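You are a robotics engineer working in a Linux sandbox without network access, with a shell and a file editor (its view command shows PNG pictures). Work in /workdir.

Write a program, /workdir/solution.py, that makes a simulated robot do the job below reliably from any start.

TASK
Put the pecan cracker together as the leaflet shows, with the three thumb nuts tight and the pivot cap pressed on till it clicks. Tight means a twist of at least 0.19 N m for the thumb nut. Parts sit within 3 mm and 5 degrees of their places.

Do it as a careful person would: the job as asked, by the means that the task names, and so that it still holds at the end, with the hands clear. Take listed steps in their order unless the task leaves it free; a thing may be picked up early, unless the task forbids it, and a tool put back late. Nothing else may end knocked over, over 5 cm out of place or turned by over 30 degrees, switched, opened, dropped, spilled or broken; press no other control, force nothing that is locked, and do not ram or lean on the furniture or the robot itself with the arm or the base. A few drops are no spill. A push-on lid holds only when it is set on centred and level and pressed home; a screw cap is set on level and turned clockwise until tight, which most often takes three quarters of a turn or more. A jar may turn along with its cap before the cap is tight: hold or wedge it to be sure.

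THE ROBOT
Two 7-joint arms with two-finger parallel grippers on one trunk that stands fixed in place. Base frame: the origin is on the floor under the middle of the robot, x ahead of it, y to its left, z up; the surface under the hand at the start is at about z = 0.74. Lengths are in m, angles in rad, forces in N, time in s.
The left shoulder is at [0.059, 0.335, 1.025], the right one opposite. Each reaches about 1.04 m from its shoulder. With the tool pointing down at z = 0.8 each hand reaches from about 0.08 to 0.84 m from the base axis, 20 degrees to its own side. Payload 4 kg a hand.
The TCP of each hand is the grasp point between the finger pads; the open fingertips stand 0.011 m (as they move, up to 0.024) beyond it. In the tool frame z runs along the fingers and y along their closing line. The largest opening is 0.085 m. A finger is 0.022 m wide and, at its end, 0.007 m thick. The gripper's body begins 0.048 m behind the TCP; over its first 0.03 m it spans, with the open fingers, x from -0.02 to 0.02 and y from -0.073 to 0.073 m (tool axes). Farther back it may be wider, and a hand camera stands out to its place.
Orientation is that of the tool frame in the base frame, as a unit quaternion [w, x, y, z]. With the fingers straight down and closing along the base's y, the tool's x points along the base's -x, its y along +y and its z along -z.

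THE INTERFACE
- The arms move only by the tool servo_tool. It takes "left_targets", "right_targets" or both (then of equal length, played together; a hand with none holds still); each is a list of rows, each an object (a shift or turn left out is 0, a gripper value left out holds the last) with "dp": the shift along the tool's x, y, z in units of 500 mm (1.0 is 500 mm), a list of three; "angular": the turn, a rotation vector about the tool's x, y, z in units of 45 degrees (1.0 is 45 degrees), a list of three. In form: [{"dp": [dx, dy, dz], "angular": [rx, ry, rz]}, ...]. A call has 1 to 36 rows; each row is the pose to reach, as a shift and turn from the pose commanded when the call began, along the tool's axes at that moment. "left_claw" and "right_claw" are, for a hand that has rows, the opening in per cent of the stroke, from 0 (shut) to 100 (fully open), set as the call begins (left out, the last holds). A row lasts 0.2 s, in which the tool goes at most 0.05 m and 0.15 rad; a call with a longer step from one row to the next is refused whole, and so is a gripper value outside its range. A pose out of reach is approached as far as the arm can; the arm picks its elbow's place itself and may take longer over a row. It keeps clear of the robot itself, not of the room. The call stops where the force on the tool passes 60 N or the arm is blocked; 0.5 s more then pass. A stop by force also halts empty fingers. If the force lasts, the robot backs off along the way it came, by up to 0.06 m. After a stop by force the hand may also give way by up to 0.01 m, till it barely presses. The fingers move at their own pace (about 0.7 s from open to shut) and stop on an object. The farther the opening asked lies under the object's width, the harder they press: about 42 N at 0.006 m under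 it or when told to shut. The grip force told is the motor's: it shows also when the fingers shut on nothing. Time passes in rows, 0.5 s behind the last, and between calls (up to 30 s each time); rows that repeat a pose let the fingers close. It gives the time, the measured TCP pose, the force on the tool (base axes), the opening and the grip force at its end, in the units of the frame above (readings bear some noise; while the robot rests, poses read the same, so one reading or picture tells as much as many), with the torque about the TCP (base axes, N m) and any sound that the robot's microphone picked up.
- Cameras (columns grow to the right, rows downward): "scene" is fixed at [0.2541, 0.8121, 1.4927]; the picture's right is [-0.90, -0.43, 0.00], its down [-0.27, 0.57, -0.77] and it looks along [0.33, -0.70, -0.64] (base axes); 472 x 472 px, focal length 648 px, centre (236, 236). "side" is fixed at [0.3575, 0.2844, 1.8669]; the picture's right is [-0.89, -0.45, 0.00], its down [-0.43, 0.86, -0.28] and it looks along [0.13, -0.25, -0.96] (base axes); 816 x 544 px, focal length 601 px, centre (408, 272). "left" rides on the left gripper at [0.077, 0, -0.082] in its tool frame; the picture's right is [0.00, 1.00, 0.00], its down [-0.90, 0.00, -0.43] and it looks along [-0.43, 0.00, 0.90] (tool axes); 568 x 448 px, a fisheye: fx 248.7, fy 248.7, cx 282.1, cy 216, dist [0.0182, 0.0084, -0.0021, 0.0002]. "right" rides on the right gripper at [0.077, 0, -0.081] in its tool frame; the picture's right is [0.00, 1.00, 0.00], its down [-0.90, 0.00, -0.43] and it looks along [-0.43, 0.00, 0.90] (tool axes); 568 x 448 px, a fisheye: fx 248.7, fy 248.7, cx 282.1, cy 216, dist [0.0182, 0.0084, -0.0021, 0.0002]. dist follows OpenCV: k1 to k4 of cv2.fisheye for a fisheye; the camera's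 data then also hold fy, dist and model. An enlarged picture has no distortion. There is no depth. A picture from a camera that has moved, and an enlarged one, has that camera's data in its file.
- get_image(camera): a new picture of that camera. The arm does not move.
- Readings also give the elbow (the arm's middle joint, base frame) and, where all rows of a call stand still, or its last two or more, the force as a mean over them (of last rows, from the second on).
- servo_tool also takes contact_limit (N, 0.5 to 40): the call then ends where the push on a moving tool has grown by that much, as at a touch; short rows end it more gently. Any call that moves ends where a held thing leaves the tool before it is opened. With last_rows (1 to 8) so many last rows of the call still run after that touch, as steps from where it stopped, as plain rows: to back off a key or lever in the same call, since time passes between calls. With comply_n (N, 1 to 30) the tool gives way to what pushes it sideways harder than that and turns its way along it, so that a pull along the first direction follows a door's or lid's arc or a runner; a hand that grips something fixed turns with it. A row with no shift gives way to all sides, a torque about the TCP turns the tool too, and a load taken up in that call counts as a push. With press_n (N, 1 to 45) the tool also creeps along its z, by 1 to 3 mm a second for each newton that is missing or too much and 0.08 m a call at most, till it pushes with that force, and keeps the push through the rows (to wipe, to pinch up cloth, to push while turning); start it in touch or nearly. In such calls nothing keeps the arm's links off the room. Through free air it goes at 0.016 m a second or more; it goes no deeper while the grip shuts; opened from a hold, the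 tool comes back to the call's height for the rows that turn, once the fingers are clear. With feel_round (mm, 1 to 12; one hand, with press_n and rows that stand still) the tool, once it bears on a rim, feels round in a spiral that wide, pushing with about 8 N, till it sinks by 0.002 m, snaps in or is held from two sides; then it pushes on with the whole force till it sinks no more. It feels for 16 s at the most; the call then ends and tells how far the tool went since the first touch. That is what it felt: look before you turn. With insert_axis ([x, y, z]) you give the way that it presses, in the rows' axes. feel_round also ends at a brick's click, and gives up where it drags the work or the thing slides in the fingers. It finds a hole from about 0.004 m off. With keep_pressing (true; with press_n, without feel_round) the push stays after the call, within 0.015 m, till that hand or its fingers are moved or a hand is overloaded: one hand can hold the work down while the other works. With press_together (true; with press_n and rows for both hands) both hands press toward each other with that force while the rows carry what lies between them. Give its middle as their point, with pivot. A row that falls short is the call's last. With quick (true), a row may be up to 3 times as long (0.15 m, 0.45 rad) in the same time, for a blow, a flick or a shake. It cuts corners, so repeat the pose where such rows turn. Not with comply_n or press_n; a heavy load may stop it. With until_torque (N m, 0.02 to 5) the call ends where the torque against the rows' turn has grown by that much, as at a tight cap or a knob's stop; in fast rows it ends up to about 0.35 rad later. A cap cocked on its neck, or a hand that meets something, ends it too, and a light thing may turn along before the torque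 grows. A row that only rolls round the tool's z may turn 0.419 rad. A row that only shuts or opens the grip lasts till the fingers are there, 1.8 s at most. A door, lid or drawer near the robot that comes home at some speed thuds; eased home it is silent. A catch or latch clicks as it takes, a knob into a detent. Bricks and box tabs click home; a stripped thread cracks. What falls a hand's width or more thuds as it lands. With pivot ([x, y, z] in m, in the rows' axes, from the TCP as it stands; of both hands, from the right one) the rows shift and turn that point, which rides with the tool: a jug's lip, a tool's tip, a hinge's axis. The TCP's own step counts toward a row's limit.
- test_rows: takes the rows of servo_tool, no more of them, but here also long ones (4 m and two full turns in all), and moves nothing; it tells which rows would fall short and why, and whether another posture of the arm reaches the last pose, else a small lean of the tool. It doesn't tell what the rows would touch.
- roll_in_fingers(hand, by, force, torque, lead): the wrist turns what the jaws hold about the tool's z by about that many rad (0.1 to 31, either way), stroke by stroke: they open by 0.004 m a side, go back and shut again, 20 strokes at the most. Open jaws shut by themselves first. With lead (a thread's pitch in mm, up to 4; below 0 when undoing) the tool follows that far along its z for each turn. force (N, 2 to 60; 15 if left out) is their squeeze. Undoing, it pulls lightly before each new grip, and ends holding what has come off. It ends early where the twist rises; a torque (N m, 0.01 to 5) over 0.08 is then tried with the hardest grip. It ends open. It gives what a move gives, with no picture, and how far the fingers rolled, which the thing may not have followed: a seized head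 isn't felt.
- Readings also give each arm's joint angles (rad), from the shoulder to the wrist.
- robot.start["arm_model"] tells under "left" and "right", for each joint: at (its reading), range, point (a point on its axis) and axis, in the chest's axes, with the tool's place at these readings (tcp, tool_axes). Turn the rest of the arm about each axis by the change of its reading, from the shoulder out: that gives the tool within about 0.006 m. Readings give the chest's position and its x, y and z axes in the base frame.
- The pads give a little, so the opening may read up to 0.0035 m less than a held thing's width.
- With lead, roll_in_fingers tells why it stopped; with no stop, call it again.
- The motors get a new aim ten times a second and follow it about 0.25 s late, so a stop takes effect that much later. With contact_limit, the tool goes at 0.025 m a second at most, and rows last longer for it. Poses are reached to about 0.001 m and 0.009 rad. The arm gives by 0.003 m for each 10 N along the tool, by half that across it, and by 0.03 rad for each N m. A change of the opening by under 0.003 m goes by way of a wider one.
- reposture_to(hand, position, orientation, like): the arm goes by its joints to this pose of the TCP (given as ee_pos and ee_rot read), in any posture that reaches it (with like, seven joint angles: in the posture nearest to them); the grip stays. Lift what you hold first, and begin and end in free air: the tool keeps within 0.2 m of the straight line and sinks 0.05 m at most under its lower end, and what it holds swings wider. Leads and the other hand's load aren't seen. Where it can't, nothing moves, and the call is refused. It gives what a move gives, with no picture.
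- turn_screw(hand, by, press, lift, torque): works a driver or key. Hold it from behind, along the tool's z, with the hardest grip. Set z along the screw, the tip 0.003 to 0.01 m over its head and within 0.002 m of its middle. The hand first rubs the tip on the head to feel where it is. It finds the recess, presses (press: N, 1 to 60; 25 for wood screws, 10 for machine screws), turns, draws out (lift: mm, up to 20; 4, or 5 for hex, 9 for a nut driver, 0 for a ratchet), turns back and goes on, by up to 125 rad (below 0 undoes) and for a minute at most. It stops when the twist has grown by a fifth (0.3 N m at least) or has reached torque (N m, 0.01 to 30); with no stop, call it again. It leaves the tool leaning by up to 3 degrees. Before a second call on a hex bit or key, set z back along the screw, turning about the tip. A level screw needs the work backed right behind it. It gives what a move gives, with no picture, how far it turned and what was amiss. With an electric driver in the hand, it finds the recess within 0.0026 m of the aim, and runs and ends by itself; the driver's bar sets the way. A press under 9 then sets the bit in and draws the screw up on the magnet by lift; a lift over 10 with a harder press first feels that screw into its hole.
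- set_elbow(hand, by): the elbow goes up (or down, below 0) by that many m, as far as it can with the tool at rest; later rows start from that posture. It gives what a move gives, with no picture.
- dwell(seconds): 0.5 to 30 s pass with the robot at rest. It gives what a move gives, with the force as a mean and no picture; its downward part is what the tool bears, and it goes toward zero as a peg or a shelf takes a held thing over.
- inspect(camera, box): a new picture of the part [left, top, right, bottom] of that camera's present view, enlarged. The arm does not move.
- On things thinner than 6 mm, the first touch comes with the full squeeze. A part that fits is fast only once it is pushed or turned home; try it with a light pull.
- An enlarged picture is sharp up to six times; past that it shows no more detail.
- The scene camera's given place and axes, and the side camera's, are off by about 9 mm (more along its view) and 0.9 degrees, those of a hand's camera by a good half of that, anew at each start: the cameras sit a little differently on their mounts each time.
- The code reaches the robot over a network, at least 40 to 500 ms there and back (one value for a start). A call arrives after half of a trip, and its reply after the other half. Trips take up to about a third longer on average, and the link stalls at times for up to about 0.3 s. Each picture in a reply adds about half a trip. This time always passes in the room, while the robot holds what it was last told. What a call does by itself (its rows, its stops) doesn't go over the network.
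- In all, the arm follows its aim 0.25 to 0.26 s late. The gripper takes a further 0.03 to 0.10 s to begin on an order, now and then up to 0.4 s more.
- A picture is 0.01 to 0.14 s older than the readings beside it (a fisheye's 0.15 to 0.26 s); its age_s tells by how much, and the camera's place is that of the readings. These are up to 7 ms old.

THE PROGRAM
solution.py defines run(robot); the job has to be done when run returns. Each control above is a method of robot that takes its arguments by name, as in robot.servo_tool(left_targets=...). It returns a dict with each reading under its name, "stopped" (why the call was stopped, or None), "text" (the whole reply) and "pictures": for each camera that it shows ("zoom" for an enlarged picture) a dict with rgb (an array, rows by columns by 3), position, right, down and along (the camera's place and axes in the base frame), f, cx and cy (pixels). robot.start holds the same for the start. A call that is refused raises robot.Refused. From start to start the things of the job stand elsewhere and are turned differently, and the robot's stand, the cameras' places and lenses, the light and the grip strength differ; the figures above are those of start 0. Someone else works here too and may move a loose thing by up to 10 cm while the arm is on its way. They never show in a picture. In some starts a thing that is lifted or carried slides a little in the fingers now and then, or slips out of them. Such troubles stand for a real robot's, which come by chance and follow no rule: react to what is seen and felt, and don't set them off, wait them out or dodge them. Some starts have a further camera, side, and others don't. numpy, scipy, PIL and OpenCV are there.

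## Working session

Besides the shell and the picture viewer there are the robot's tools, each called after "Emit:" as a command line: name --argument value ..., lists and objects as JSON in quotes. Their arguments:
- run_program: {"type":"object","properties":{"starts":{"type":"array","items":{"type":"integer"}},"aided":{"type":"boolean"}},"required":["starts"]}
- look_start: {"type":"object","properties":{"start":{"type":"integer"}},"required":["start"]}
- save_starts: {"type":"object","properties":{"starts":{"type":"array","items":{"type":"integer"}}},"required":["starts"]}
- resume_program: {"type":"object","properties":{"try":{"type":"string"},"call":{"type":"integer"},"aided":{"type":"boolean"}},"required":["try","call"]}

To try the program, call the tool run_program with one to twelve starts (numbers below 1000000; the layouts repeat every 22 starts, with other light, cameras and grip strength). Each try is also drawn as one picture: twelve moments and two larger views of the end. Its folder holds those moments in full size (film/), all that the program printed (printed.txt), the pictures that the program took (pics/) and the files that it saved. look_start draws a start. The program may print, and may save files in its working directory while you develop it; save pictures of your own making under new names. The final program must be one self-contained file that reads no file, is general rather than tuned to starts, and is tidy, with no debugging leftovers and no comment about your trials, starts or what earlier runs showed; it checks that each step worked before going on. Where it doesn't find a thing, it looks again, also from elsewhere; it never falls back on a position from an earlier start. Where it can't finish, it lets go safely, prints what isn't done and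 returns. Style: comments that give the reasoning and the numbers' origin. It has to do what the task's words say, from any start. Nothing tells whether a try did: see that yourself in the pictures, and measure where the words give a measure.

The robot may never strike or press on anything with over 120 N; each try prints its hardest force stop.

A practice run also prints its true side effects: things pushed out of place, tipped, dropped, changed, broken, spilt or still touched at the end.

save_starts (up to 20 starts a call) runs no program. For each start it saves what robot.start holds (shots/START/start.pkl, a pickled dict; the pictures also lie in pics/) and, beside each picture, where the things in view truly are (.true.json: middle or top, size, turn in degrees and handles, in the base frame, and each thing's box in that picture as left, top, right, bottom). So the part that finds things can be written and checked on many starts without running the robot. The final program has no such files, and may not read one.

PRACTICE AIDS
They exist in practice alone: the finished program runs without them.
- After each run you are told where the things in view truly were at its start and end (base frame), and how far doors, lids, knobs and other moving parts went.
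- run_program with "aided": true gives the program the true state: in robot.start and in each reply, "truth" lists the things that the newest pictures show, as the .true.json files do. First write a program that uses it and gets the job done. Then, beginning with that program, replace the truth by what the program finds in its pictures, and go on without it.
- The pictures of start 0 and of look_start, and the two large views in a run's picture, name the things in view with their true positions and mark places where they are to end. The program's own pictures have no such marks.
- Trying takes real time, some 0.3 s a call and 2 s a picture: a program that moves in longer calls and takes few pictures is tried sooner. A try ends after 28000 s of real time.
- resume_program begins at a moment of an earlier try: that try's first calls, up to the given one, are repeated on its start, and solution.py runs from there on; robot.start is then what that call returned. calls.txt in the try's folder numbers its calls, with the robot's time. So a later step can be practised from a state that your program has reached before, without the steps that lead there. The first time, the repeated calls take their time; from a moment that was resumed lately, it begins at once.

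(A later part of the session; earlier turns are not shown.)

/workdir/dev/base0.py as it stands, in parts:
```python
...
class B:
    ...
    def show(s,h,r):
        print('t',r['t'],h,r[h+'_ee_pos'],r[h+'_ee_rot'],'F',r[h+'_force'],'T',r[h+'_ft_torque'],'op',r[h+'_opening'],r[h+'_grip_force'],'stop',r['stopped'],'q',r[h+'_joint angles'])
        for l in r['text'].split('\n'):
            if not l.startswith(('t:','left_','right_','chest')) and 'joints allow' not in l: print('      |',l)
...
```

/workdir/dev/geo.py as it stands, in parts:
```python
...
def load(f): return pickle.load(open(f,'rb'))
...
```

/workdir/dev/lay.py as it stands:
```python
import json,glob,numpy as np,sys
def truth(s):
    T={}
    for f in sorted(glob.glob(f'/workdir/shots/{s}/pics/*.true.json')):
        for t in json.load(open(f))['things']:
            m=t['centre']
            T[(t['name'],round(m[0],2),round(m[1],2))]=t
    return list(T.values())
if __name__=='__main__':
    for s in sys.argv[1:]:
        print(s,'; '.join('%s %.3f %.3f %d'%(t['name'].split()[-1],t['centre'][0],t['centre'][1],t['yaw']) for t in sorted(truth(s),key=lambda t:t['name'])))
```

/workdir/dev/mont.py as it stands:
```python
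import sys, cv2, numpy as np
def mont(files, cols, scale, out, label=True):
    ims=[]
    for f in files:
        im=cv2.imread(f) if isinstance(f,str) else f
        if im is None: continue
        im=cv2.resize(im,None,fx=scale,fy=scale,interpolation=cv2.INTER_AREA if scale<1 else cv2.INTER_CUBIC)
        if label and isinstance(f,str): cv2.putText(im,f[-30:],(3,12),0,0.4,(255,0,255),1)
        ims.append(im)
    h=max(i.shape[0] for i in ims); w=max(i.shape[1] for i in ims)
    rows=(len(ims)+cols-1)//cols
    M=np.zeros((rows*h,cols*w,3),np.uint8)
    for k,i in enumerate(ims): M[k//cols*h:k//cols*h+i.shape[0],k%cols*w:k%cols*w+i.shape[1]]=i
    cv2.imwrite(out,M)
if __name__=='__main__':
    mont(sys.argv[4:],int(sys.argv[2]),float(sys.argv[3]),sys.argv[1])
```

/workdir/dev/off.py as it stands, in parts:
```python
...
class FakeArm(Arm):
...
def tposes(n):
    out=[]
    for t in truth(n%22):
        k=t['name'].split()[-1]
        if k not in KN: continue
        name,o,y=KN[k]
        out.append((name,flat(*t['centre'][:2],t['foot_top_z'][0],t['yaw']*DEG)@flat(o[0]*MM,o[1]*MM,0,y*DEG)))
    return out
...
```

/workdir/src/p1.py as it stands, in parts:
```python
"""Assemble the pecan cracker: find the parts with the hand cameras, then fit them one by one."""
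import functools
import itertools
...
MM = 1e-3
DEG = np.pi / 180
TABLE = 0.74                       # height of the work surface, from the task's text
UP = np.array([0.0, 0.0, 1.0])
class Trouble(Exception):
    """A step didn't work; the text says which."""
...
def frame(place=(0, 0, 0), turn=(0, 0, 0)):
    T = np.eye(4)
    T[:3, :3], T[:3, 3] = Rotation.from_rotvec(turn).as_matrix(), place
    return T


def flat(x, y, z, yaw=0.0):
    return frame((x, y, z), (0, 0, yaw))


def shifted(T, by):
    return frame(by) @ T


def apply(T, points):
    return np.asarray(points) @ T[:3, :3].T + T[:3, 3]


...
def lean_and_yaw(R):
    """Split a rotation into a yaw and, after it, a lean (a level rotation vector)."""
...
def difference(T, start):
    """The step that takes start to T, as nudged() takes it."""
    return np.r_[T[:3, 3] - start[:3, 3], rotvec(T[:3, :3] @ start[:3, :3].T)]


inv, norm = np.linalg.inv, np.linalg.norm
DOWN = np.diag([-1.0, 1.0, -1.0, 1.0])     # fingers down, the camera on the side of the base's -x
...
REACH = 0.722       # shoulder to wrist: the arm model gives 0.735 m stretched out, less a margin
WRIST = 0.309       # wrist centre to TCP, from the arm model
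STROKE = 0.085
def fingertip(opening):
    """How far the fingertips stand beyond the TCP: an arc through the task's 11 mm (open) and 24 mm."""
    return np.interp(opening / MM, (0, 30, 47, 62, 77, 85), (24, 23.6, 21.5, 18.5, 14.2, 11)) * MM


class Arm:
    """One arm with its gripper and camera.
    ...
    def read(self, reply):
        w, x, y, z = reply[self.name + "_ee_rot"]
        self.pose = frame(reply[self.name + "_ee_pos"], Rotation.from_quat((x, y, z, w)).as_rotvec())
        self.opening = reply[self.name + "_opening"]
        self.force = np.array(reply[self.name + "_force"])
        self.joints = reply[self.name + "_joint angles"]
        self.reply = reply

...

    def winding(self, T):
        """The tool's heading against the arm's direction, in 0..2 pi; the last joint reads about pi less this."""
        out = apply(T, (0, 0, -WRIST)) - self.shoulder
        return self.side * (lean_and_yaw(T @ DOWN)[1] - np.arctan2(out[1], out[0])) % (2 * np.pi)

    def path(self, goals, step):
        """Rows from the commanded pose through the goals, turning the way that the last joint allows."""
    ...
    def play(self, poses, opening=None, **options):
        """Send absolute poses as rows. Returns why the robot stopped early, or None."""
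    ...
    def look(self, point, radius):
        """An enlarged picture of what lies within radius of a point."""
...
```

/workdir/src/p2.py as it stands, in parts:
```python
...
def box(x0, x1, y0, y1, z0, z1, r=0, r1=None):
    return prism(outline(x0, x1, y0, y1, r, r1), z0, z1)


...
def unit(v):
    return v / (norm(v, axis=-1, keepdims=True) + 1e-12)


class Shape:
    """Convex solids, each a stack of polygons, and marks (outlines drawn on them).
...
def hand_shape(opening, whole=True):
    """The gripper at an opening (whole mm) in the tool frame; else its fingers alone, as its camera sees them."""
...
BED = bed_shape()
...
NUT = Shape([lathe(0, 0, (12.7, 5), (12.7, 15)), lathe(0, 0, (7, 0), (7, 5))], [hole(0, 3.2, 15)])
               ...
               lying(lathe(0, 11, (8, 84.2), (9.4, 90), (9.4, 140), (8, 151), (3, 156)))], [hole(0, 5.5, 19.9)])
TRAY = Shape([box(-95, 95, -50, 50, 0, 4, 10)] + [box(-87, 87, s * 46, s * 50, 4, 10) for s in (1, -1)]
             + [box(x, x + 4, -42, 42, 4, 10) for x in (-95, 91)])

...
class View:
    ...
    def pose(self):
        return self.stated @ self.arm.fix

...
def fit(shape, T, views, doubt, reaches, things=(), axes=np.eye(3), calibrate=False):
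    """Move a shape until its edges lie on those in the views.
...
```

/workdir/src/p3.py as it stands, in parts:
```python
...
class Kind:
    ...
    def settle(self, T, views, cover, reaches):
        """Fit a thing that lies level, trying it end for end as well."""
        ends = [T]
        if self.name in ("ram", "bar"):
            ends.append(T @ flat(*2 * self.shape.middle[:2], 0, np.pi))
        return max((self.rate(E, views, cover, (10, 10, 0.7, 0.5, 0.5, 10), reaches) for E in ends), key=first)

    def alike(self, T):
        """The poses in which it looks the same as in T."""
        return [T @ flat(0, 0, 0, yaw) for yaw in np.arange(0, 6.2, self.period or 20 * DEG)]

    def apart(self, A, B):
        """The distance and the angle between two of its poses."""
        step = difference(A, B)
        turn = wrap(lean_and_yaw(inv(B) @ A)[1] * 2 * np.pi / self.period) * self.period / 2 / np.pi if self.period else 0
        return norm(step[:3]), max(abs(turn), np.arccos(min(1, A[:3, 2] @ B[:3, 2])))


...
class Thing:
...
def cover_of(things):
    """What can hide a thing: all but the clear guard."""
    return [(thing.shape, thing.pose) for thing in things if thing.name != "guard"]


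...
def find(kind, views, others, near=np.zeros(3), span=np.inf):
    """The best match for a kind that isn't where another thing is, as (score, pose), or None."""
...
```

View /workdir/out/m1.png

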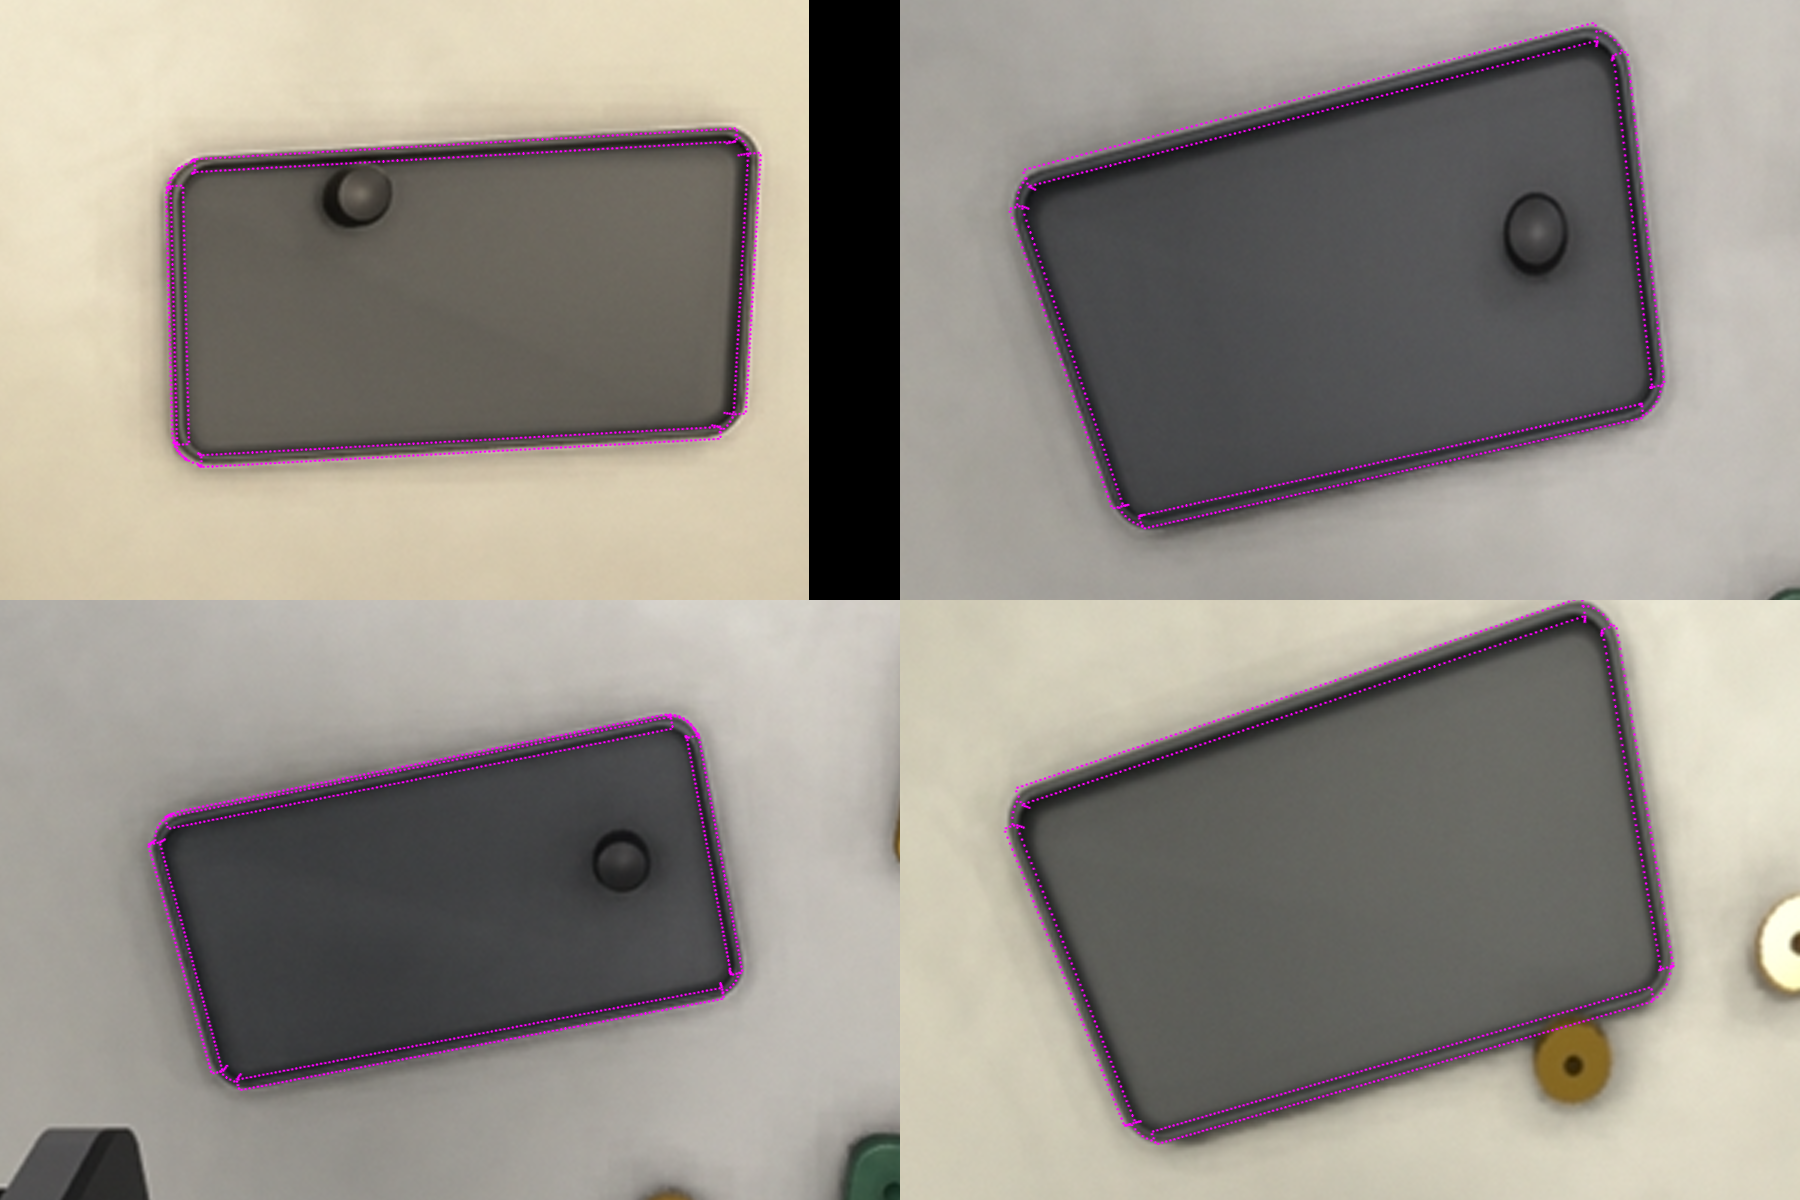

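```bash
cd /workdir; python - <<'E'
s=open('src/p2.py').read()
s=s.replace('''TRAY = Shape([box(-95, 95, -50, 50, 0, 4, 10)] + [box(-87, 87, s * 46, s * 50, 4, 10) for s in (1, -1)]
             + [box(x, x + 4, -42, 42, 4, 10) for x in (-95, 91)])''','''TRAY = Shape([box(-94.5, 94.5, -49.5, 49.5, 0, 4, 10)] + [box(-87, 87, s * 44.5, s * 49.3, 4, 9.5) for s in (1, -1)]
             + [box(x, x + 4.8, -42, 42, 4, 9.5) for x in (-94.3, 89.5)])''')
open('src/p2.py','w').write(s)
s=open('src/p1.py').read()
s=s.replace('''    def winding(self, T):''','''    def drawn_in(self, T):
        """T, moved level toward the shoulder as far as it takes to reach it."""
        out = apply(T, (0, 0, -WRIST)) - self.shoulder
        excess = 1 - np.sqrt(REACH ** 2 - out[2] ** 2) / norm(out[:2])
        return shifted(T, -max(excess, 0) * out * (1, 1, 0))

    def bearing(self, point):
        return np.arctan2(*(point - self.shoulder)[1::-1])

    def winding(self, T):''')
s=s.replace('''        out = apply(T, (0, 0, -WRIST)) - self.shoulder
        return self.side * (lean_and_yaw(T @ DOWN)[1] - np.arctan2(out[1], out[0])) % (2 * np.pi)''','''        return self.side * (lean_and_yaw(T @ DOWN)[1] - self.bearing(apply(T, (0, 0, -WRIST)))) % (2 * np.pi)''')
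s=s.replace('''def apply(T, points):''','''def raised(T, by):
    return shifted(T, by * UP)


def levelled(T):
    return flat(*T[:3, 3], lean_and_yaw(T)[1])


def apply(T, points):''')
open('src/p1.py','w').write(s)
E
cat > src/p4.py <<'E'


# ---------------------------------------------------------------- planning

class Grip:
    """A way to take a part: the fingertips' middle (mm, in its frame), the hand's heading, the width held."""

    def __init__(self, tips, heading, width, cost=0.0):
        self.tips, self.heading, self.width, self.cost = np.multiply(tips, MM), heading * DEG, width * MM, cost

    def tool(self, turned, tilt):
        """The tool in the part's frame, tilted about its closing line; no corner of a pad sinks by that."""
        corner = 11 * MM * np.sin(tilt)
        return (flat(*self.tips, self.heading + turned) @ frame((-corner, 0, abs(corner)), (0, tilt, 0))
                @ DOWN @ frame((0, 0, -fingertip(self.width))))


# The first grip of each part is the one that suits its place on the bed. The others close at right angles
# to it: a part beyond the upright hand's reach can only be taken by a hand that leans toward the robot.
GRIPS = {
    "anvil": [Grip((0, 0, 11), 0, 29.8), Grip((6, 0, 4), 90, 41.9, 3)],
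    "ram": [Grip((-5, 0, 3), 0, 19.4), Grip((-32, 0, 3), 0, 19.4, 1), Grip((0, 0, 21.5), 90, 8, 4)],
    "keeper": [Grip((0, 0, 2.2), 0, 27.8), Grip((0, 0, 2.2), 90, 75.8, 1.5)],
    "lever": [Grip((27, 0, 3), 0, 11.6), Grip((62, 0, 3), 0, 11.6, 1), Grip((0, 26, 3), 90, 17.6, 3)],
    "bar": [Grip((0, 0, 2.2), 0, 18.7), Grip((0, 0, 2.2), 90, 79.6, 5)],
    "guard": [Grip((0, 0, 14), 0, 45.8), Grip((0, 0, 14), 90, 54.6, 4)],
    "nut": [Grip((0, 0, 4), 0, 25.4), Grip((0, 0, 8), 0, 25.4, 1)],
    "cap": [Grip((0, 0, 3), 0, 20), Grip((0, 0, 7.5), 0, 20, 3)]}
TILTS = np.array([0, 4, -4, 8, -8, 12, -12, 17, -17, 22, 28, 34, 40, 46, 52]) * DEG
HOVER = 0.06            # the hand looks from this far above where it will grip or let go
SLACK = 7 * MM          # the fingers let go by opening this much
Plan = collections.namedtuple("Plan", "cost arm grip take put")       # take and put are poses of the tool


def fingers(opening):
    return hand_shape(round(min(opening, STROKE) / MM))


def room(shape, T, things):
    return min([thing.gap(shape, T) for thing in things], default=1.0)


def awkwardness(arm, T, opening, things, hover=HOVER):
    """What speaks against a pose of the hand; infinite where it's out of reach or would touch something."""
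    stretch, twist = max(arm.stretch(T), arm.stretch(raised(T, hover))), abs(arm.winding(T) - np.pi)
    wrist = apply(T, (0, 0, -WRIST))
    inward = T[:2, 2] @ unit((arm.shoulder - wrist)[:2])          # a tool that points back bends the wrist most
    if stretch > REACH or twist > np.pi - 0.3 or inward > 0.3 or arm.side * wrist[1] < -0.25:
        return np.inf
    hand = fingers(opening)
    gap = room(hand, T, things)
    if gap < 0.8 * MM or apply(T, hand.corners)[:, 2].min() < TABLE + MM:
        return np.inf
    return (max(0, 1 - gap / (8 * MM)) * 3 + max(0, stretch - 0.68) * 20 + max(0, twist - 2.4)
            + max(0, -arm.side * wrist[1]) * 4)


@functools.cache
def holds(name):
    """Each grip of a part with the tool's pose on it and a cost, cheapest first, where only the pads touch."""
    part = Thing(KINDS[name], np.eye(4))
    options = [(grip.cost + abs(tilt) / (5 * DEG), grip, grip.tool(turned, tilt)) for grip in GRIPS[name]
               for turned in (0, np.pi)[:1 + (part.kind.period > 4)] for tilt in TILTS]
    return sorted((o for o in options if part.gap(fingers(o[1].width + 4 * MM), o[2]) > MM), key=first)


def best_plan(arms, part, things, places):
    """The cheapest way to take a part and put it into one of the poses that places(arm, hold) gives."""
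    best = Plan(np.inf, None, None, None, None)
    for (cost, grip, hold), arm in itertools.product(holds(part.name), arms):
        if cost >= best.cost:
            break
        ends = []
        for poses, opening in (part.kind.alike(levelled(part.pose)), 10 * MM), (places(arm, hold), SLACK):
            ends.append(min(((awkwardness(arm, T @ hold, grip.width + opening, things), T @ hold) for T in poses),
                            key=first, default=(np.inf, None)))
            cost += ends[-1][0]
            if cost >= best.cost:
                break
        else:
            best = Plan(cost, arm, grip, ends[0][1], ends[1][1])
    return best


def free_spots(kind, things, arm, hold):
    """Yields a few clear poses on the table, near enough for either hand, for a part that this arm holds so."""
    grid = sorted(itertools.product(np.arange(0.34, 0.64, 0.03), np.arange(-0.3, 0.31, 0.03)),
                  key=lambda p: np.hypot(p[0] - 0.4, p[1]))
    facing = lean_and_yaw(hold @ DOWN)[1]
    for x, y in grid:
        if room(NUT, flat(x, y, TABLE), things) < 0.03:
            continue
        for winding in np.array([180, 135, 225, 90, 270, 45, 315]) * DEG:
            yaw = arm.bearing(np.array([x, y, 0])) + arm.side * winding - facing
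            T = flat(x, y, TABLE, yaw) @ frame(-kind.shape.middle * (1, 1, 0))
            if room(kind.shape, T, things) >= 0.03 and awkwardness(arm, T @ hold, STROKE, things) < 2:
                yield T


def route(arm, goal, things, load=None):
    """Poses that lead to the goal: up, across and down, as low as leaves room for the hand and its load.

    The load is a part's shape and its pose in the tool frame.
    """
    bodies = [(fingers(STROKE if load is None else arm.opening), np.eye(4))] + [load] * (load is not None)

    def lowest(T):
        return min(apply(T @ offset, shape.corners)[:, 2].min() for shape, offset in bodies) - TABLE

    def clear(T):
        return lowest(T) > 0.02 and all(room(shape, T @ offset, things) > 8 * MM for shape, offset in bodies)

    for front, height in itertools.product((np.inf, 0.66, 0.56), (0.05, 0.075, 0.11, 0.15)):
        a, b = (arm.drawn_in(raised(T, max(0, height - lowest(T)))) for T in (arm.aim, goal))
        back = [shifted(T, (min(0, front - T[0, 3]), 0, 0)) for T in (a, b)]        # away from the leaflet
        across = [T for T in arm.path([a, *back, b], 0.02)[len(arm.path([a], 0.02)):]]
        if all(clear(T) for T in across):
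            return [a, *back, b, goal]
    raise Trouble("there is no clear way for the hand")
E
cat > src/p5.py <<'E'


# ---------------------------------------------------------------- the job

# The leaflet's steps: the part, its place on the bed (x, y, z in mm, yaw in degrees), and the height at which
# its underside first comes down to what it must fit over or between.
Step = collections.namedtuple("Step", "name place entry")
STEPS = [Step(name, flat(x * MM, y * MM, z * MM, yaw * DEG), entry * MM) for name, x, y, z, yaw, entry in (
    ("anvil", -113, 12, 14, 0, 53), ("nut", -113, 12, 40, 0, 53), ("ram", 24, 12, 14, 0, 34),
    ("keeper", -10, 12, 34, 90, 57.7), ("nut", -10, 40, 44, 0, 57.7), ("nut", -10, -16, 44, 0, 57.7),
    ("lever", 84, -18, 14, 0, 43.3), ("cap", 84, -18, 34, 0, 43.3), ("bar", 54, 12, 34, 0, 54),
    ("guard", -60, 12, 14, 0, 21))]
THREAD = 7 * MM         # a nut slides down its stud to this height over its seat, and is screwed from there
PITCH = 1 * MM
TWIST = 0.24            # N m: the 0.19 asked for and the noise of the reading, still under what the pads can hold


class Job:
    def __init__(self, robot):
        self.arms = [Arm(robot, "left"), Arm(robot, "right")]
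        self.things, self.bed = [], None
        self.busy = None        # the arm that is out over the table
        self.held = None        # the part in that hand, and its pose in the tool frame

    def others(self, *but):
        return [thing for thing in self.things if thing not in but]

    # ------------------------------------------------------------ moving about

    def move(self, arm, *goals, **options):
        stopped = arm.move(*goals, **options)
        if self.held:
            part, hold = self.held
            part.pose = arm.pose @ hold
            if arm.opening < 4 * MM:
                self.held = None
                raise Trouble(f"the {part.name} slipped out of the fingers")
        return stopped

    def travel(self, arm, goal, opening=None):
        if self.busy is not arm:
            self.park()
        self.busy = arm
        part, hold = self.held or (None, None)
        stopped = self.move(arm, *route(arm, goal, self.others(part), part and (part.shape, hold)), opening=opening)
        if stopped:
            raise Trouble(f"the {arm.name} arm was stopped on its way: {stopped}")

    def park(self):
        if self.busy:
            self.travel(self.busy, flat(0.40, 0.45 * self.busy.side, 1.08, 0.7 * self.busy.side) @ DOWN)
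        self.busy = None

    def nearer_arm(self, point):
        return min(self.arms, key=lambda arm: norm(point - arm.shoulder) - 0.08 * (arm is self.busy))

    def look_down(self, point, radius, winding=0.6):
        """A picture of the surroundings of a point from 0.2 m above; for a far point the hand leans."""
        arm = self.nearer_arm(point)
        bearing = arm.bearing(point)
        for lean in np.arange(0, 41, 5) * DEG:
            T = (flat(*point[:2], TABLE, bearing) @ frame(turn=(0, -lean, 0))
                 @ flat(0, 0, 0.2, arm.side * winding) @ DOWN)
            if arm.stretch(T) < REACH and room(fingers(STROKE), T, self.things) > 0.02:
                break
        self.travel(arm, arm.drawn_in(T), STROKE)
        return arm.look(point, radius)

    # ------------------------------------------------------------ looking

    def overviews(self):
        """Two rows of three pictures that take in the whole worktop."""
        views = []
        for y, order in (-0.33, -1), (0.02, 1), (0.33, -1):
            arm = self.arms[y < 0]
            for x, pitch, middle, radius in ((0.52, -14, 0.47, 0.24), (0.69 - 0.03 * (y == 0.02), 12, 0.77, 0.29))[::order]:
                self.travel(arm, frame((x, y, 1.08), (0, -pitch * DEG, 0)) @ DOWN, STROKE)
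                views.append(arm.look((middle, y, TABLE), radius))
        return views

    def calibrate(self, arm):
        """Find how the camera really sits on the hand, from three views of the bed that must agree.

        The hand turns by a third of a circle between them and steps aside, or the camera's roll wouldn't show.
        """
        middle, views = self.bed.middle, []
        bearing = arm.bearing(middle)
        for winding, aside in (60, 0.07), (180, 0), (300, -0.07):
            T = flat(*middle[:2], 0.90, bearing) @ flat(0, -arm.side * aside, 0, arm.side * winding * DEG) @ DOWN
            self.travel(arm, arm.drawn_in(T), STROKE)
            views.append(arm.look(middle, 0.15))
        arm.fix = np.eye(4)
        T, quality, _ = fit(BED, self.bed.pose, views, (10, 10, 0.3, 0.1, 0.1, 3), (12, 8, 5, 3, 2, 1, 1, 0.6), calibrate=True)
        self.bed.pose = T
        return views if quality > 0.6 else None

    def survey(self):
        for arm in self.arms:           # out of each other's way and out of the pictures
            self.busy = arm
            self.park()
        views = self.overviews()
        found = max(filter(None, (find(KINDS["bed"], [view], []) for view in views)), key=first, default=None)
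        if not found:
            raise Trouble("the cracker's bed is nowhere to be seen")
        self.bed = Thing(KINDS["bed"], found[1])
        self.things.append(self.bed)
        for arm in self.arms:
            if not self.calibrate(arm):
                raise Trouble("the views of the bed don't agree")
        for name in "leaflet", "lever", "tray", "bar", "keeper", "ram", "anvil", "guard", "nut", "nut", "nut", "cap":
            found = find(KINDS[name], views, self.things)
            if found:
                self.things.append(Thing(KINDS[name], found[1]))

    def move_bed(self, T):
        change = T @ inv(self.bed.pose)
        for thing in self.things:
            if thing.mounted or thing is self.bed:
                thing.pose = change @ thing.pose

    def see_bed(self, view, reaches):
        """Bring the bed's pose up to date; it rests on the table, whatever earlier pictures said."""
        start = flat(*self.bed.pose[:2, 3], TABLE, lean_and_yaw(self.bed.pose)[1])
        T, quality, seen = fit(BED, start, [view], (3, 3, 0.7, 0.15, 0.15, 1), reaches, cover_of(self.others(self.bed)))
        if quality < 0.45 or seen < 0.05:
            return False
        self.move_bed(T)
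        return True

    def see_held(self, view, reaches):
        """Measure how the part lies in the fingers. It can slide and tip between the pads, not across them."""
        part, hold = self.held
        T, quality, _ = fit(part.shape, view.tool @ hold, [view], (3, 0.7, 1.5, 0.7, 6, 0.7), reaches, axes=view.tool[:3, :3])
        part.pose, self.held = T, (part, inv(view.tool) @ T)
        return quality > 0.4

    def seek(self, kind, lost=None):
        """Look for a thing: first around where it was, from two sides, then over the whole worktop."""
        if lost in self.things:
            self.things.remove(lost)
        found = None
        if lost:
            views = []
            for winding in 0.6, 2.6:
                views.append(self.look_down(lost.middle, 0.16, winding))
            found = find(kind, views, self.things, lost.middle, 0.16)
        found = found or find(kind, self.overviews(), self.things)
        if not found:
            raise Trouble(f"no {kind.name} is to be seen")
        self.things.append(Thing(kind, found[1]))
        return self.things[-1]

    # ------------------------------------------------------------ taking and putting

    def plan(self, part, place):
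        """How to bring the part to its place, or, if no one grip will do for that, to a spot near the robot."""
        things = self.others(part)
        direct = best_plan(self.arms, part, things, lambda arm, hold: part.kind.alike(place))
        if direct.cost < 7:
            return direct, True
        spare = best_plan(self.arms, part, things, lambda arm, hold: itertools.islice(free_spots(part.kind, things, arm, hold), 1))
        if spare.cost + 4 < direct.cost:
            return spare, False
        if direct.arm is None:
            raise Trouble(f"neither hand can get at the {part.name}")
        return direct, True

    def take(self, part, place):
        """Grip the part, after a look from close above. Returns the plan and whether it leads to the place."""
        for _ in range(3):
            plan, direct = self.plan(part, place)
            arm, before = plan.arm, levelled(part.pose)
            self.travel(arm, raised(plan.take, HOVER), STROKE)
            view = arm.look(part.middle, part.shape.radius + 0.02)
            score, T = part.kind.settle(before, [view], cover_of(self.others(part)), (6, 4, 2, 1, 0.6))
            if score < 0.45:
                raise Trouble(f"the {part.name} isn't where it was")
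            part.pose = T
            distance, angle = part.kind.apart(T, before)
            if distance < 8 * MM and angle < 8 * DEG:
                break
        else:
            raise Trouble(f"the {part.name} won't hold still")
        take, width = levelled(T) @ inv(before) @ plan.take, plan.grip.width
        opening = next((width + more for more in (18 * MM, 14 * MM) if room(fingers(width + more), take, self.others(part)) > 3 * MM),
                       width + 10 * MM)
        self.move(arm, raised(take, HOVER), raised(take, 0.04), opening=opening, rest=0)
        if self.move(arm, take, step=4 * MM, contact_limit=8):
            raise Trouble(f"the fingers met something on the way to the {part.name}")
        arm.grip(0)
        if abs(arm.opening - width) > 3.5 * MM:
            raise Trouble(f"the fingers didn't close on the {part.name}")
        self.held = part, inv(take) @ levelled(T)
        return plan._replace(put=plan.put @ self.held[1]), direct

    def let_go(self, arm):
        self.held = None
        arm.grip(arm.opening + SLACK + MM)
        arm.move(arm.drawn_in(raised(arm.aim, HOVER)))

    def set_down(self, arm, spot):
        part, hold = self.held
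        self.travel(arm, raised(spot, 0.04) @ inv(hold))
        self.see_held(arm.look(part.middle, part.shape.radius + 0.01), (6, 4, 2, 1, 0.6))
        goal = spot @ inv(self.held[1])
        self.move(arm, raised(goal, 8 * MM), rest=0)
        self.move(arm, raised(goal, -MM), step=1.5 * MM, contact_limit=5)
        self.let_go(arm)
        part.pose = spot

    def place_of(self, step):
        """Where a part belongs; the bar follows the two pins as they stand."""
        if step.name != "bar":
            return self.bed.pose @ step.place
        ram, lever = (next(t.pose for t in self.things if t.name == name) for name in ("ram", "lever"))
        a, b = ram[:3, 3], apply(lever, (0, 30 * MM, 0))
        return flat(*(a + b)[:2] / 2, self.bed.pose[2, 3] + step.place[2, 3], np.arctan2(*(b - a)[1::-1]))

    def insert(self, arm, step, put):
        """Hold the part over its place, line it up by what one picture shows of both, and lower it by feel."""
        part = self.held[0]
        turn = flat(0, 0, 0, lean_and_yaw(inv(self.place_of(step)) @ put)[1])      # which of its like poses
        above = step.entry - step.place[2, 3]
        end = THREAD if step.name == "nut" else 0

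        def tool(height):
            return raised(self.place_of(step) @ turn, height) @ inv(self.held[1])

        self.travel(arm, tool(0.072 - step.place[2, 3]))
        view = arm.look((part.middle + self.place_of(step)[:3, 3]) / 2, 0.09)
        if not self.see_held(view, (8, 5, 3, 2, 1)):
            raise Trouble(f"the {part.name} has shifted in the fingers")
        if not self.see_bed(view, (5, 3, 2, 1)):
            raise Trouble("the bed isn't where it was")
        for aside in (0, 0), (0, 0), (0.8, 0), (-0.8, 0), (0, 0.8), (0, -0.8):
            self.move(arm, tool(above + 4 * MM), step=0.015)
            view = arm.look(part.middle, min(part.shape.radius, 0.05) + 0.025)
            if not (self.see_held(view, (4, 2, 1, 0.6, 0.4)) and self.see_bed(view, (2, 1, 0.6, 0.4))):
                raise Trouble(f"the {part.name} or the bed can't be made out")
            offset = view.tool[:3, :3] @ np.r_[aside, 0] * MM
            self.move(arm, *(shifted(tool(h), offset) for h in (above + 3 * MM, end - MM)), step=1.5 * MM, contact_limit=6)
            short = part.pose[2, 3] - self.place_of(step)[2, 3] - end
            if self.finish(arm, step, short, above - end):
                return
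            self.move(arm, raised(arm.aim, max(0, above - end - short) + 3 * MM), step=4 * MM, rest=0)
        raise Trouble(f"the {part.name} won't go onto its place")

    def finish(self, arm, step, short, depth):
        if step.name == "nut" and short < depth - 0.0:
            arm.play([arm.aim] * 8, press_n=6)
        elif step.name == "cap":
            arm.play([arm.aim] * 15, press_n=30)
        else:
            return short < 1.5 * MM
        self.move(arm, arm.aim)
        return self.held[0].pose[2, 3] - self.place_of(step)[2, 3] < (THREAD if step.name == "nut" else 0) + 1.5 * MM

    def tighten(self, nut, step):
        """Turn the nut down in strokes about its stud, until the twist asked for stops two strokes in a row."""
        seat, things, grip = self.place_of(step), self.others(nut), GRIPS["nut"][0]
        options = []
        for arm, tilt in itertools.product(sorted(self.arms, key=lambda arm: arm is not self.busy), TILTS[:9]):
            yaws = arm.bearing(seat[:3, 3]) + arm.side * np.arange(22.5, 340, 15)[::-arm.side] * DEG      # clockwise
            poses = [flat(*seat[:3, 3], yaw) @ grip.tool(0, tilt) for yaw in yaws]
            free = [awkwardness(arm, T, grip.width + SLACK, things) < np.inf for T in poses]
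            for count in range(13, 3, -1):
                starts = [k for k in range(len(free)) if sum(free[k:k + count]) == count]
                if starts:
                    k = min(starts, key=lambda k: abs(k + count / 2 - len(free) / 2))
                    options.append((count - abs(tilt) / (4 * DEG) + 2 * (arm is self.busy), arm, poses[k:k + count]))
                    break
            if options and options[-1][0] == 15:
                break
        if not options:
            raise Trouble("neither hand has room to turn the nut")
        _, arm, stroke = max(options, key=first)
        sweep = (len(stroke) - 1) * 15 * DEG
        self.travel(arm, raised(stroke[0], HOVER), grip.width + SLACK + MM)
        if not self.see_bed(arm.look(seat[:3, 3], 0.06), (4, 2, 1, 0.6)):
            raise Trouble("the bed isn't where it was")
        stroke = [shifted(T, self.place_of(step)[:3, 3] - seat[:3, 3]) for T in stroke]
        if self.move(arm, stroke[0], step=4 * MM, contact_limit=8):
            raise Trouble("the fingers met something on the way to the nut")
        down = [raised(T, -(PITCH * sweep / 2 / np.pi + 0.3 * MM) * k / (len(stroke) - 1)) for k, T in enumerate(stroke)]
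        for _ in range(int(10 * 2 * np.pi / sweep)):         # six turns should do
            start = arm.path(stroke[:1], 0.01)
            stopped = arm.play(start * 3 + arm.path(down, 0.01), 0, until_torque=TWIST)
            self.report_stroke(arm, stopped)
            done = int(np.argmin([norm(difference(T, arm.aim)[3:]) for T in stroke]))
            if stopped:
                break
            arm.play([arm.aim] * 2 + arm.path(stroke[done::-1], 0.01), grip.width + SLACK + MM)
        else:
            raise Trouble("the nut doesn't get tight")
        self.let_go(arm)

    def report_stroke(self, arm, stopped):
        pass

    def check(self, part, step):
        """See from above, with the fingers open, that the part sits at its place."""
        arm, place = self.busy, self.place_of(step)
        arm.grip(STROKE)
        view = arm.look(apply(place, part.shape.middle), part.shape.radius + 0.03)
        part.pose = min(part.kind.alike(place), key=lambda T: norm(difference(T, part.pose)[3:]))
        self.see_bed(view, (3, 2, 1, 0.6))
        T, quality, _ = fit(part.shape, part.pose, [view], (2, 2, 3, 2, 2, 3), (4, 2, 1, 0.6), cover_of(self.others(part)))
        distance, angle = part.kind.apart(T, self.place_of(step))
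        part.pose = T
        if quality < 0.4 or distance > 2.5 * MM or angle > 4 * DEG:
            raise Trouble(f"the {part.name} doesn't sit at its place")

    def mount(self, step):
        kind = KINDS[step.name]
        loose = [thing for thing in self.things if thing.kind is kind and not thing.mounted]
        part = min(loose, key=lambda t: norm(t.middle - self.place_of(step)[:3, 3])) if loose else self.seek(kind)
        for _ in range(3):
            plan, direct = self.take(part, self.place_of(step))
            if direct:
                break
            self.set_down(plan.arm, plan.put)
        self.insert(plan.arm, step, plan.put)
        self.let_go(plan.arm)
        part.mounted = True
        if step.name == "nut":
            self.tighten(part, step)
        self.check(part, step)


def run(robot):
    job = Job(robot)
    job.survey()
    for step in STEPS:
        job.mount(step)
    job.park()
E
sed -i 's/^import functools/import collections\nimport functools/' src/p1.py
sed -i 's/p\[1-4\]/p[1-5]/' dev/off.py
cd dev; cat > t8.py <<'E'
from off import *
LEAF={0:(0.83,0.03,-87),1:(.82,.01,-86),2:(.85,-.03,-90),3:(.83,.04,-85),4:(.82,.03,-92),5:(.84,.01,-90),6:(.82,.05,-95),7:(.84,.06,-91),8:(.84,-.11,-90),9:(.84,.10,-87),10:(.83,.09,-90),11:(.85,-.01,-89),12:(.84,-.06,-88),13:(.83,.01,-91),14:(.81,.14,-87),15:(.84,.15,-89),16:(.87,-.16,-85),17:(.84,-.1,-89),18:(.84,0,-90),19:(.84,-.1,-88),20:(.82,0,-91),21:(.84,0,-89)}
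def fakejob(n):
    j=Job.__new__(Job); j.arms=[FakeArm('left'),FakeArm('right')]; j.busy=j.held=None
    j.things=[Thing(KINDS[k],T) for k,T in tposes(n)]; j.bed=[t for t in j.things if t.name=='bed'][0]
    x,y,a=LEAF[n]; j.things.append(Thing(KINDS['leaflet'],flat(x,y,TABLE,a*DEG)))
    return j
def desc(part,p):
    return '%s%d/%d(%.1f)'%(p.arm.name[0],GRIPS[part.name].index(p.grip),round(np.arccos(-p.take[2,2])/DEG),p.cost)
if __name__=='__main__':
  for n in map(int,sys.argv[1:]):
    j=fakejob(n); o='%d'%n; t0=time.time()
    for st in STEPS:
        loose=[t for t in j.things if t.name==st.name and not t.mounted]
        if not loose: o+=' | no '+st.name; j.things.append(Thing(KINDS[st.name],j.bed.pose@st.place)); j.things[-1].mounted=True; continue
        part=min(loose,key=lambda t:norm(t.middle-j.place_of(st)[:3,3])); o+=' | '+st.name[:3]
        for _ in range(3):
            try: p,d=j.plan(part,j.place_of(st))
            except Trouble as e: o+=' FAIL'; break
            o+=' '+desc(part,p)
            if d: break
            part.pose=p.put@inv(p.take)@levelled(part.pose); o+='>(%.2f,%.2f)'%tuple(part.middle[:2])
        part.pose=j.place_of(st); part.mounted=True
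    print(o,'t=%.0f'%(time.time()-t0),flush=True)
E
export OMP_NUM_THREADS=1; (timeout 560 python t8.py $(seq 0 10) > ../out/a.txt 2>&1 & timeout 560 python t8.py $(seq 11 21) > ../out/b.txt 2>&1; wait); cut -c1-400 ../out/a.txt ../out/b.txt
```

```text
/workdir/dev/t8.py:9: RuntimeWarning: invalid value encountered in arccos
  return '%s%d/%d(%.1f)'%(p.arm.name[0],GRIPS[part.name].index(p.grip),round(np.arccos(-p.take[2,2])/DEG),p.cost)
Traceback (most recent call last):
  File "/workdir/dev/t8.py", line 20, in <module>
    o+=' '+desc(part,p)
           ~~~~^^^^^^^^
  File "/workdir/dev/t8.py", line 9, in desc
    return '%s%d/%d(%.1f)'%(p.arm.name[0],GRIPS[part.name].index(p.grip),round(np.arccos(-p.take[2,2])/DEG),p.cost)
                                                                         ~~~~~^^^^^^^^^^^^^^^^^^^^^^^^^^^^^
ValueError: cannot convert float NaN to integer
/workdir/dev/t8.py:9: RuntimeWarning: invalid value encountered in arccos
  return '%s%d/%d(%.1f)'%(p.arm.name[0],GRIPS[part.name].index(p.grip),round(np.arccos(-p.take[2,2])/DEG),p.cost)
Traceback (most recent call last):
  File "/workdir/dev/t8.py", line 20, in <module>
    o+=' '+desc(part,p)
           ~~~~^^^^^^^^
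  File "/workdir/dev/t8.py", line 9, in desc
    return '%s%d/%d(%.1f)'%(p.arm.name[0],GRIPS[part.name].index(p.grip),round(np.arccos(-p.take[2,2])/DEG),p.cost)
                                                                         ~~~~~^^^^^^^^^^^^^^^^^^^^^^^^^^^^^
ValueError: cannot convert float NaN to integer
```

```bash
cd /workdir/dev; sed -i 's/np.arccos(-p.take\[2,2\])/np.arccos(min(1,-p.take[2,2]))/' t8.py; export OMP_NUM_THREADS=1; (timeout 560 python t8.py $(seq 0 10) > ../out/a.txt 2>&1 & timeout 560 python t8.py $(seq 11 21) > ../out/b.txt 2>&1; wait); cut -c1-400 ../out/a.txt ../out/b.txt
```

```text
0 | anv l0/0(0.0)>(0.40,-0.00) r0/0(2.3) | nut r1/0(2.1) | ram l2/4(7.1) | kee l1/0(2.6) | nut l1/0(2.0) | nut r1/0(1.8) | lev r1/8(3.4)>(0.40,-0.00) l0/8(4.6) | cap r0/4(3.2) | bar l0/0(1.7) | gua l0/0(0.0) t=12
1 | anv l0/0(1.4) | nut l1/0(1.7) | ram l0/46(10.0)>(0.40,-0.00) l0/8(4.9) | kee l1/4(4.3) | nut r1/12(4.2) | nut r1/4(2.5) | lev r0/0(2.2) | cap r0/0(2.0) | bar r0/8(2.4) | gua l1/4(5.5)>(0.40,-0.00) l0/0(0.5) t=7
2 | anv l0/12(3.1)>(0.40,0.03) r0/8(4.0) | nut r1/8(3.1) | ram l0/0(3.0) | kee l1/4(4.5) | nut r1/0(1.0) | nut r1/0(1.0) | lev r1/0(3.7) | cap r0/0(1.7) | bar r0/0(0.7) | gua l0/12(3.7) t=10
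3 | anv l0/0(1.3) | nut l1/17(5.6) | ram l0/0(2.2) | kee l1/0(2.6) | nut r1/22(6.0) | nut r1/0(2.4) | lev l0/22(7.6) | cap r0/0(1.7) | bar l0/0(1.1) | gua l0/0(0.0) t=10
4 | anv l0/0(1.3) | nut l1/17(5.1) | ram l0/0(2.7) | kee l0/28(5.9)>(0.40,-0.00) l1/0(2.9) | nut l1/4(2.3) | nut r1/0(1.6) | lev r0/0(1.9) | cap r0/0(1.7) | bar r0/0(0.8) | gua l0/0(0.0) t=8
5 | anv l0/0(1.3) | nut l1/0(1.1) | ram l0/0(2.6) | kee l1/0(2.8) | nut l1/0(2.6) | nut r1/0(1.6) | lev r0/0(1.9) | cap r0/0(1.7) | bar r0/0(0.8) | gua l1/22(9.1)>(0.40,-0.00) l0/0(0.0) t=8
6 | anv l0/0(1.4) | nut r1/0(1.0) | ram l0/0(2.2) | kee l1/0(2.6) | nut r1/0(1.8) | nut r1/0(1.0) | lev r0/0(0.5)>(0.40,-0.00) r0/12(5.3) | cap r0/8(3.8) | bar r0/4(1.9) | gua l0/0(0.0) t=8
7 | anv l0/0(1.3) | nut l1/0(1.0) | ram l0/0(2.2) | kee l1/22(8.2) | nut r1/8(3.7) | nut r1/4(2.7) | lev r2/17(6.8)>(0.37,-0.00) l0/12(5.5) | cap l0/12(4.5) | bar l0/0(1.1) | gua l0/0(0.4) t=9
8 | anv l0/0(1.8) | nut r1/0(1.0) | ram l0/0(2.4) | kee r1/17(7.0) | nut r1/0(3.4) | nut r1/0(1.0) | lev r2/12(7.7) | cap r0/0(1.7) | bar r0/0(0.5) | gua l0/17(6.1) t=6
9 | anv l0/0(1.4) | nut r1/0(1.8) | ram l2/4(7.0) | kee l1/17(6.8) | nut l1/0(1.7) | nut r1/0(2.2) | lev l0/17(6.7) | cap r0/8(4.5) | bar l0/0(0.5) | gua l0/0(0.0) t=5
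10 | anv l0/0(1.3) | nut l1/0(1.0) | ram l0/0(2.2) | kee l1/40(11.7) | nut l1/12(4.3) | nut r1/8(3.8) | lev r0/0(2.1) | cap l0/0(1.7) | bar l0/0(1.3) | gua l0/8(2.5) t=8
11 | anv l0/0(1.3) | nut l1/0(1.3) | ram l0/0(2.7) | kee l0/8(2.3)>(0.40,-0.00) l1/0(2.9) | nut r1/8(3.2) | nut r1/0(1.6) | lev r1/0(3.9) | cap r0/0(1.7) | bar r0/4(1.9) | gua l0/0(0.0) t=9
12 | anv l0/0(0.6)>(0.40,-0.00) l0/4(2.7) | nut l1/0(2.1) | ram l0/0(2.2) | kee l1/4(4.3) | nut r1/0(1.5) | nut r1/12(4.7) | lev r0/0(2.5) | cap r0/4(3.6) | bar l0/0(0.7) | gua l0/0(0.0) t=9
13 | anv l0/0(1.5) | nut r1/0(3.6) | ram l0/0(2.2) | kee l0/22(5.0)>(0.40,-0.00) l1/0(2.6) | nut r1/0(2.6) | nut r1/0(2.2) | lev r2/34(11.9) | cap r0/0(4.9) | bar r0/4(2.8) | gua l0/0(0.7) t=11
14 | anv l0/0(1.4) | nut l1/0(1.2) | ram l0/12(5.7) | kee l1/22(8.0) | nut l1/0(1.0) | nut l1/0(1.0) | lev r0/0(2.7) | cap r1/0(5.6) | bar r0/0(0.7) | gua l0/0(0.0) t=8
15 | anv l0/0(1.3) | nut r1/12(4.5) | ram l0/0(2.2) | kee l1/0(3.4) | nut r1/8(3.9) | nut r1/4(3.4) | lev l0/0(1.8) | cap r0/0(3.2) | bar l0/0(1.0) | gua l0/4(1.4) t=6
16 | anv l0/0(0.0)>(0.40,-0.00) l0/0(0.0)>(0.40,-0.00) l0/0(0.0)>(0.40,-0.00) | nut r1/12(4.3) | ram l0/0(0.0)>(0.40,-0.00) r0/0(3.0) | kee l0/40(8.5)>(0.40,-0.00) r1/4(4.3) | nut r1/8(3.3) | nut r1/12(3.9) | lev r0/0(1.8) | cap r1/0(3.1) | bar r0/0(1.1) | gua l0/0(0.6)>(0.40,-0.00) r0/17(4.3) t=12
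17 | anv l0/0(1.4) | nut r1/0(1.1) | ram r0/0(2.8) | kee l1/0(2.6) | nut r1/0(1.5) | nut r1/0(1.4) | lev r2/0(6.3) | cap r0/0(2.5) | bar r0/0(1.2) | gua l0/0(0.0) t=5
18 | anv l0/0(1.3) | nut r1/0(1.1) | ram l0/0(2.4) | kee l1/17(7.0) | nut r1/8(3.4) | nut r1/0(1.0) | lev r0/0(2.2) | cap FAIL | bar r0/0(0.5) | gua l0/0(0.0) t=14
19 | anv r0/8(4.1) | nut r1/8(3.3) | ram l0/17(4.0)>(0.40,-0.00) r0/0(2.2) | kee r1/8(5.3) | nut r1/0(1.0) | nut r1/0(1.5) | lev r0/0(2.4) | cap r1/0(5.2) | bar r0/0(0.9) | gua l0/17(4.9) t=9
20 | anv l0/8(4.6) | nut r1/17(5.4) | ram l0/17(4.1)>(0.40,-0.00) l0/0(2.2) | kee l1/0(2.6) | nut r1/0(2.0) | nut r1/8(3.6) | lev l0/0(2.3) | cap r0/0(2.7) | bar r0/0(1.2) | gua l0/0(0.4) t=6
21 | anv l0/0(2.1) | nut r1/0(1.0) | ram l0/0(2.2) | kee l1/4(4.6) | nut r1/4(2.3) | nut r1/0(1.5) | lev r1/0(4.7) | cap r0/0(2.4) | bar l0/0(0.5) | gua l0/0(0.1) t=5
```

```bash
cd /workdir/dev; python - <<'E'
from t8 import *
j=fakejob(16); part=[t for t in j.things if t.name=='anvil'][0]; P=j.place_of(STEPS[0]); print(P[:3,3],lean_and_yaw(P)[1]/DEG)
for arm in j.arms:
  for c,g,h in holds('anvil'):
    if g is GRIPS['anvil'][0] and c<5:
        T=P@h; print(arm.name,'%.1f st %.3f %.3f w %.2f gap %.1f'%(c,arm.stretch(T),arm.stretch(raised(T,HOVER)),arm.winding(T),1e3*room(fingers(g.width+SLACK),T,j.others(part)))) if arm.stretch(T)<0.76 else 0
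j=fakejob(18); part=[t for t in j.things if t.name=='cap'][0]; tr=[t for t in j.things if t.name=='tray'][0]
print(apply(inv(tr.pose),part.pose[:3,3])*1e3, part.pose[:3,3])
for g in GRIPS['cap']:
    print([round(1e3*room(fingers(g.width+10*MM),T@g.tool(0,0),j.others(part)),1) for T in part.kind.alike(part.pose)])
print([(GRIPS['cap'].index(g),round(c,1)) for c,g,h in holds('cap')])
E
```

```text
[0.75 0.01 0.75] -96.0
left 0.8 st 0.758 0.766 w 5.02 gap 4.2
left 0.8 st 0.758 0.766 w 1.88 gap 4.2
left 1.6 st 0.752 0.760 w 4.99 gap 4.0
left 1.6 st 0.752 0.760 w 1.85 gap 4.0
left 2.4 st 0.746 0.754 w 4.96 gap 3.9
left 2.4 st 0.746 0.754 w 1.82 gap 3.9
left 3.4 st 0.739 0.746 w 4.93 gap 3.7
left 3.4 st 0.739 0.746 w 1.78 gap 3.7
left 4.4 st 0.733 0.740 w 1.75 gap 3.6
right 0.8 st 0.759 0.767 w 2.10 gap 4.2
right 0.8 st 0.759 0.767 w 5.25 gap 4.2
right 1.6 st 0.748 0.756 w 2.08 gap 3.4
right 1.6 st 0.748 0.756 w 5.22 gap 3.4
right 2.4 st 0.737 0.745 w 2.05 gap 2.9
right 2.4 st 0.737 0.745 w 5.19 gap 2.9
right 3.4 st 0.725 0.732 w 2.02 gap 2.2
right 3.4 st 0.725 0.732 w 5.16 gap 2.2
right 4.4 st 0.713 0.720 w 1.98 gap 2.8
[-225.  156.    0.] [ 0.71 -0.07  0.74]
[np.float64(21.1), np.float64(20.3), np.float64(20.8), np.float64(19.3), np.float64(19.7), np.float64(20.2), np.float64(21.9), np.float64(30.5), np.float64(28.0), np.float64(21.1), np.float64(20.3), np.float64(20.8), np.float64(20.1), np.float64(19.7), np.float64(19.5), np.float64(21.9), np.float64(36.2), np.float64(28.0)]
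[np.float64(21.7), np.float64(20.8), np.float64(20.8), np.float64(20.9), np.float64(20.6), np.float64(20.3), np.float64(22.0), np.float64(30.5), np.float64(28.0), np.float64(21.7), np.float64(20.8), np.float64(20.8), np.float64(20.3), np.float64(20.6), np.float64(21.0), np.float64(22.0), np.float64(36.2), np.float64(28.0)]
[(0, np.float64(0.0)), (0, np.float64(0.8)), (0, np.float64(0.8)), (0, np.float64(1.6)), (0, np.float64(1.6)), (0, np.float64(2.4)), (0, np.float64(2.4)), (1, np.float64(3.0)), (0, np.float64(3.4)), (0, np.float64(3.4)), (1, np.float64(3.8)), (1, np.float64(3.8)), (0, np.float64(4.4)), (1, np.float64(4.6)), (1, np.float64(4.6)), (1, np.float64(5.4)), (1, np.float64(5.4)), (0, np.float64(5.6)), (1, np.float64(6.4)), (1, np.float64(6.4)), (0, np.float64(6.8)), (1, np.float64(7.4)), (0, np.float64(8.0)), (1, np.float64(8.6)), (0, np.float64(9.2)), (1, np.float64(9.8)), (0, np.float64(10.4)), (1, np.float64(11.0)), (1, np.float64(12.2)), (1, np.float64(13.4))]
```

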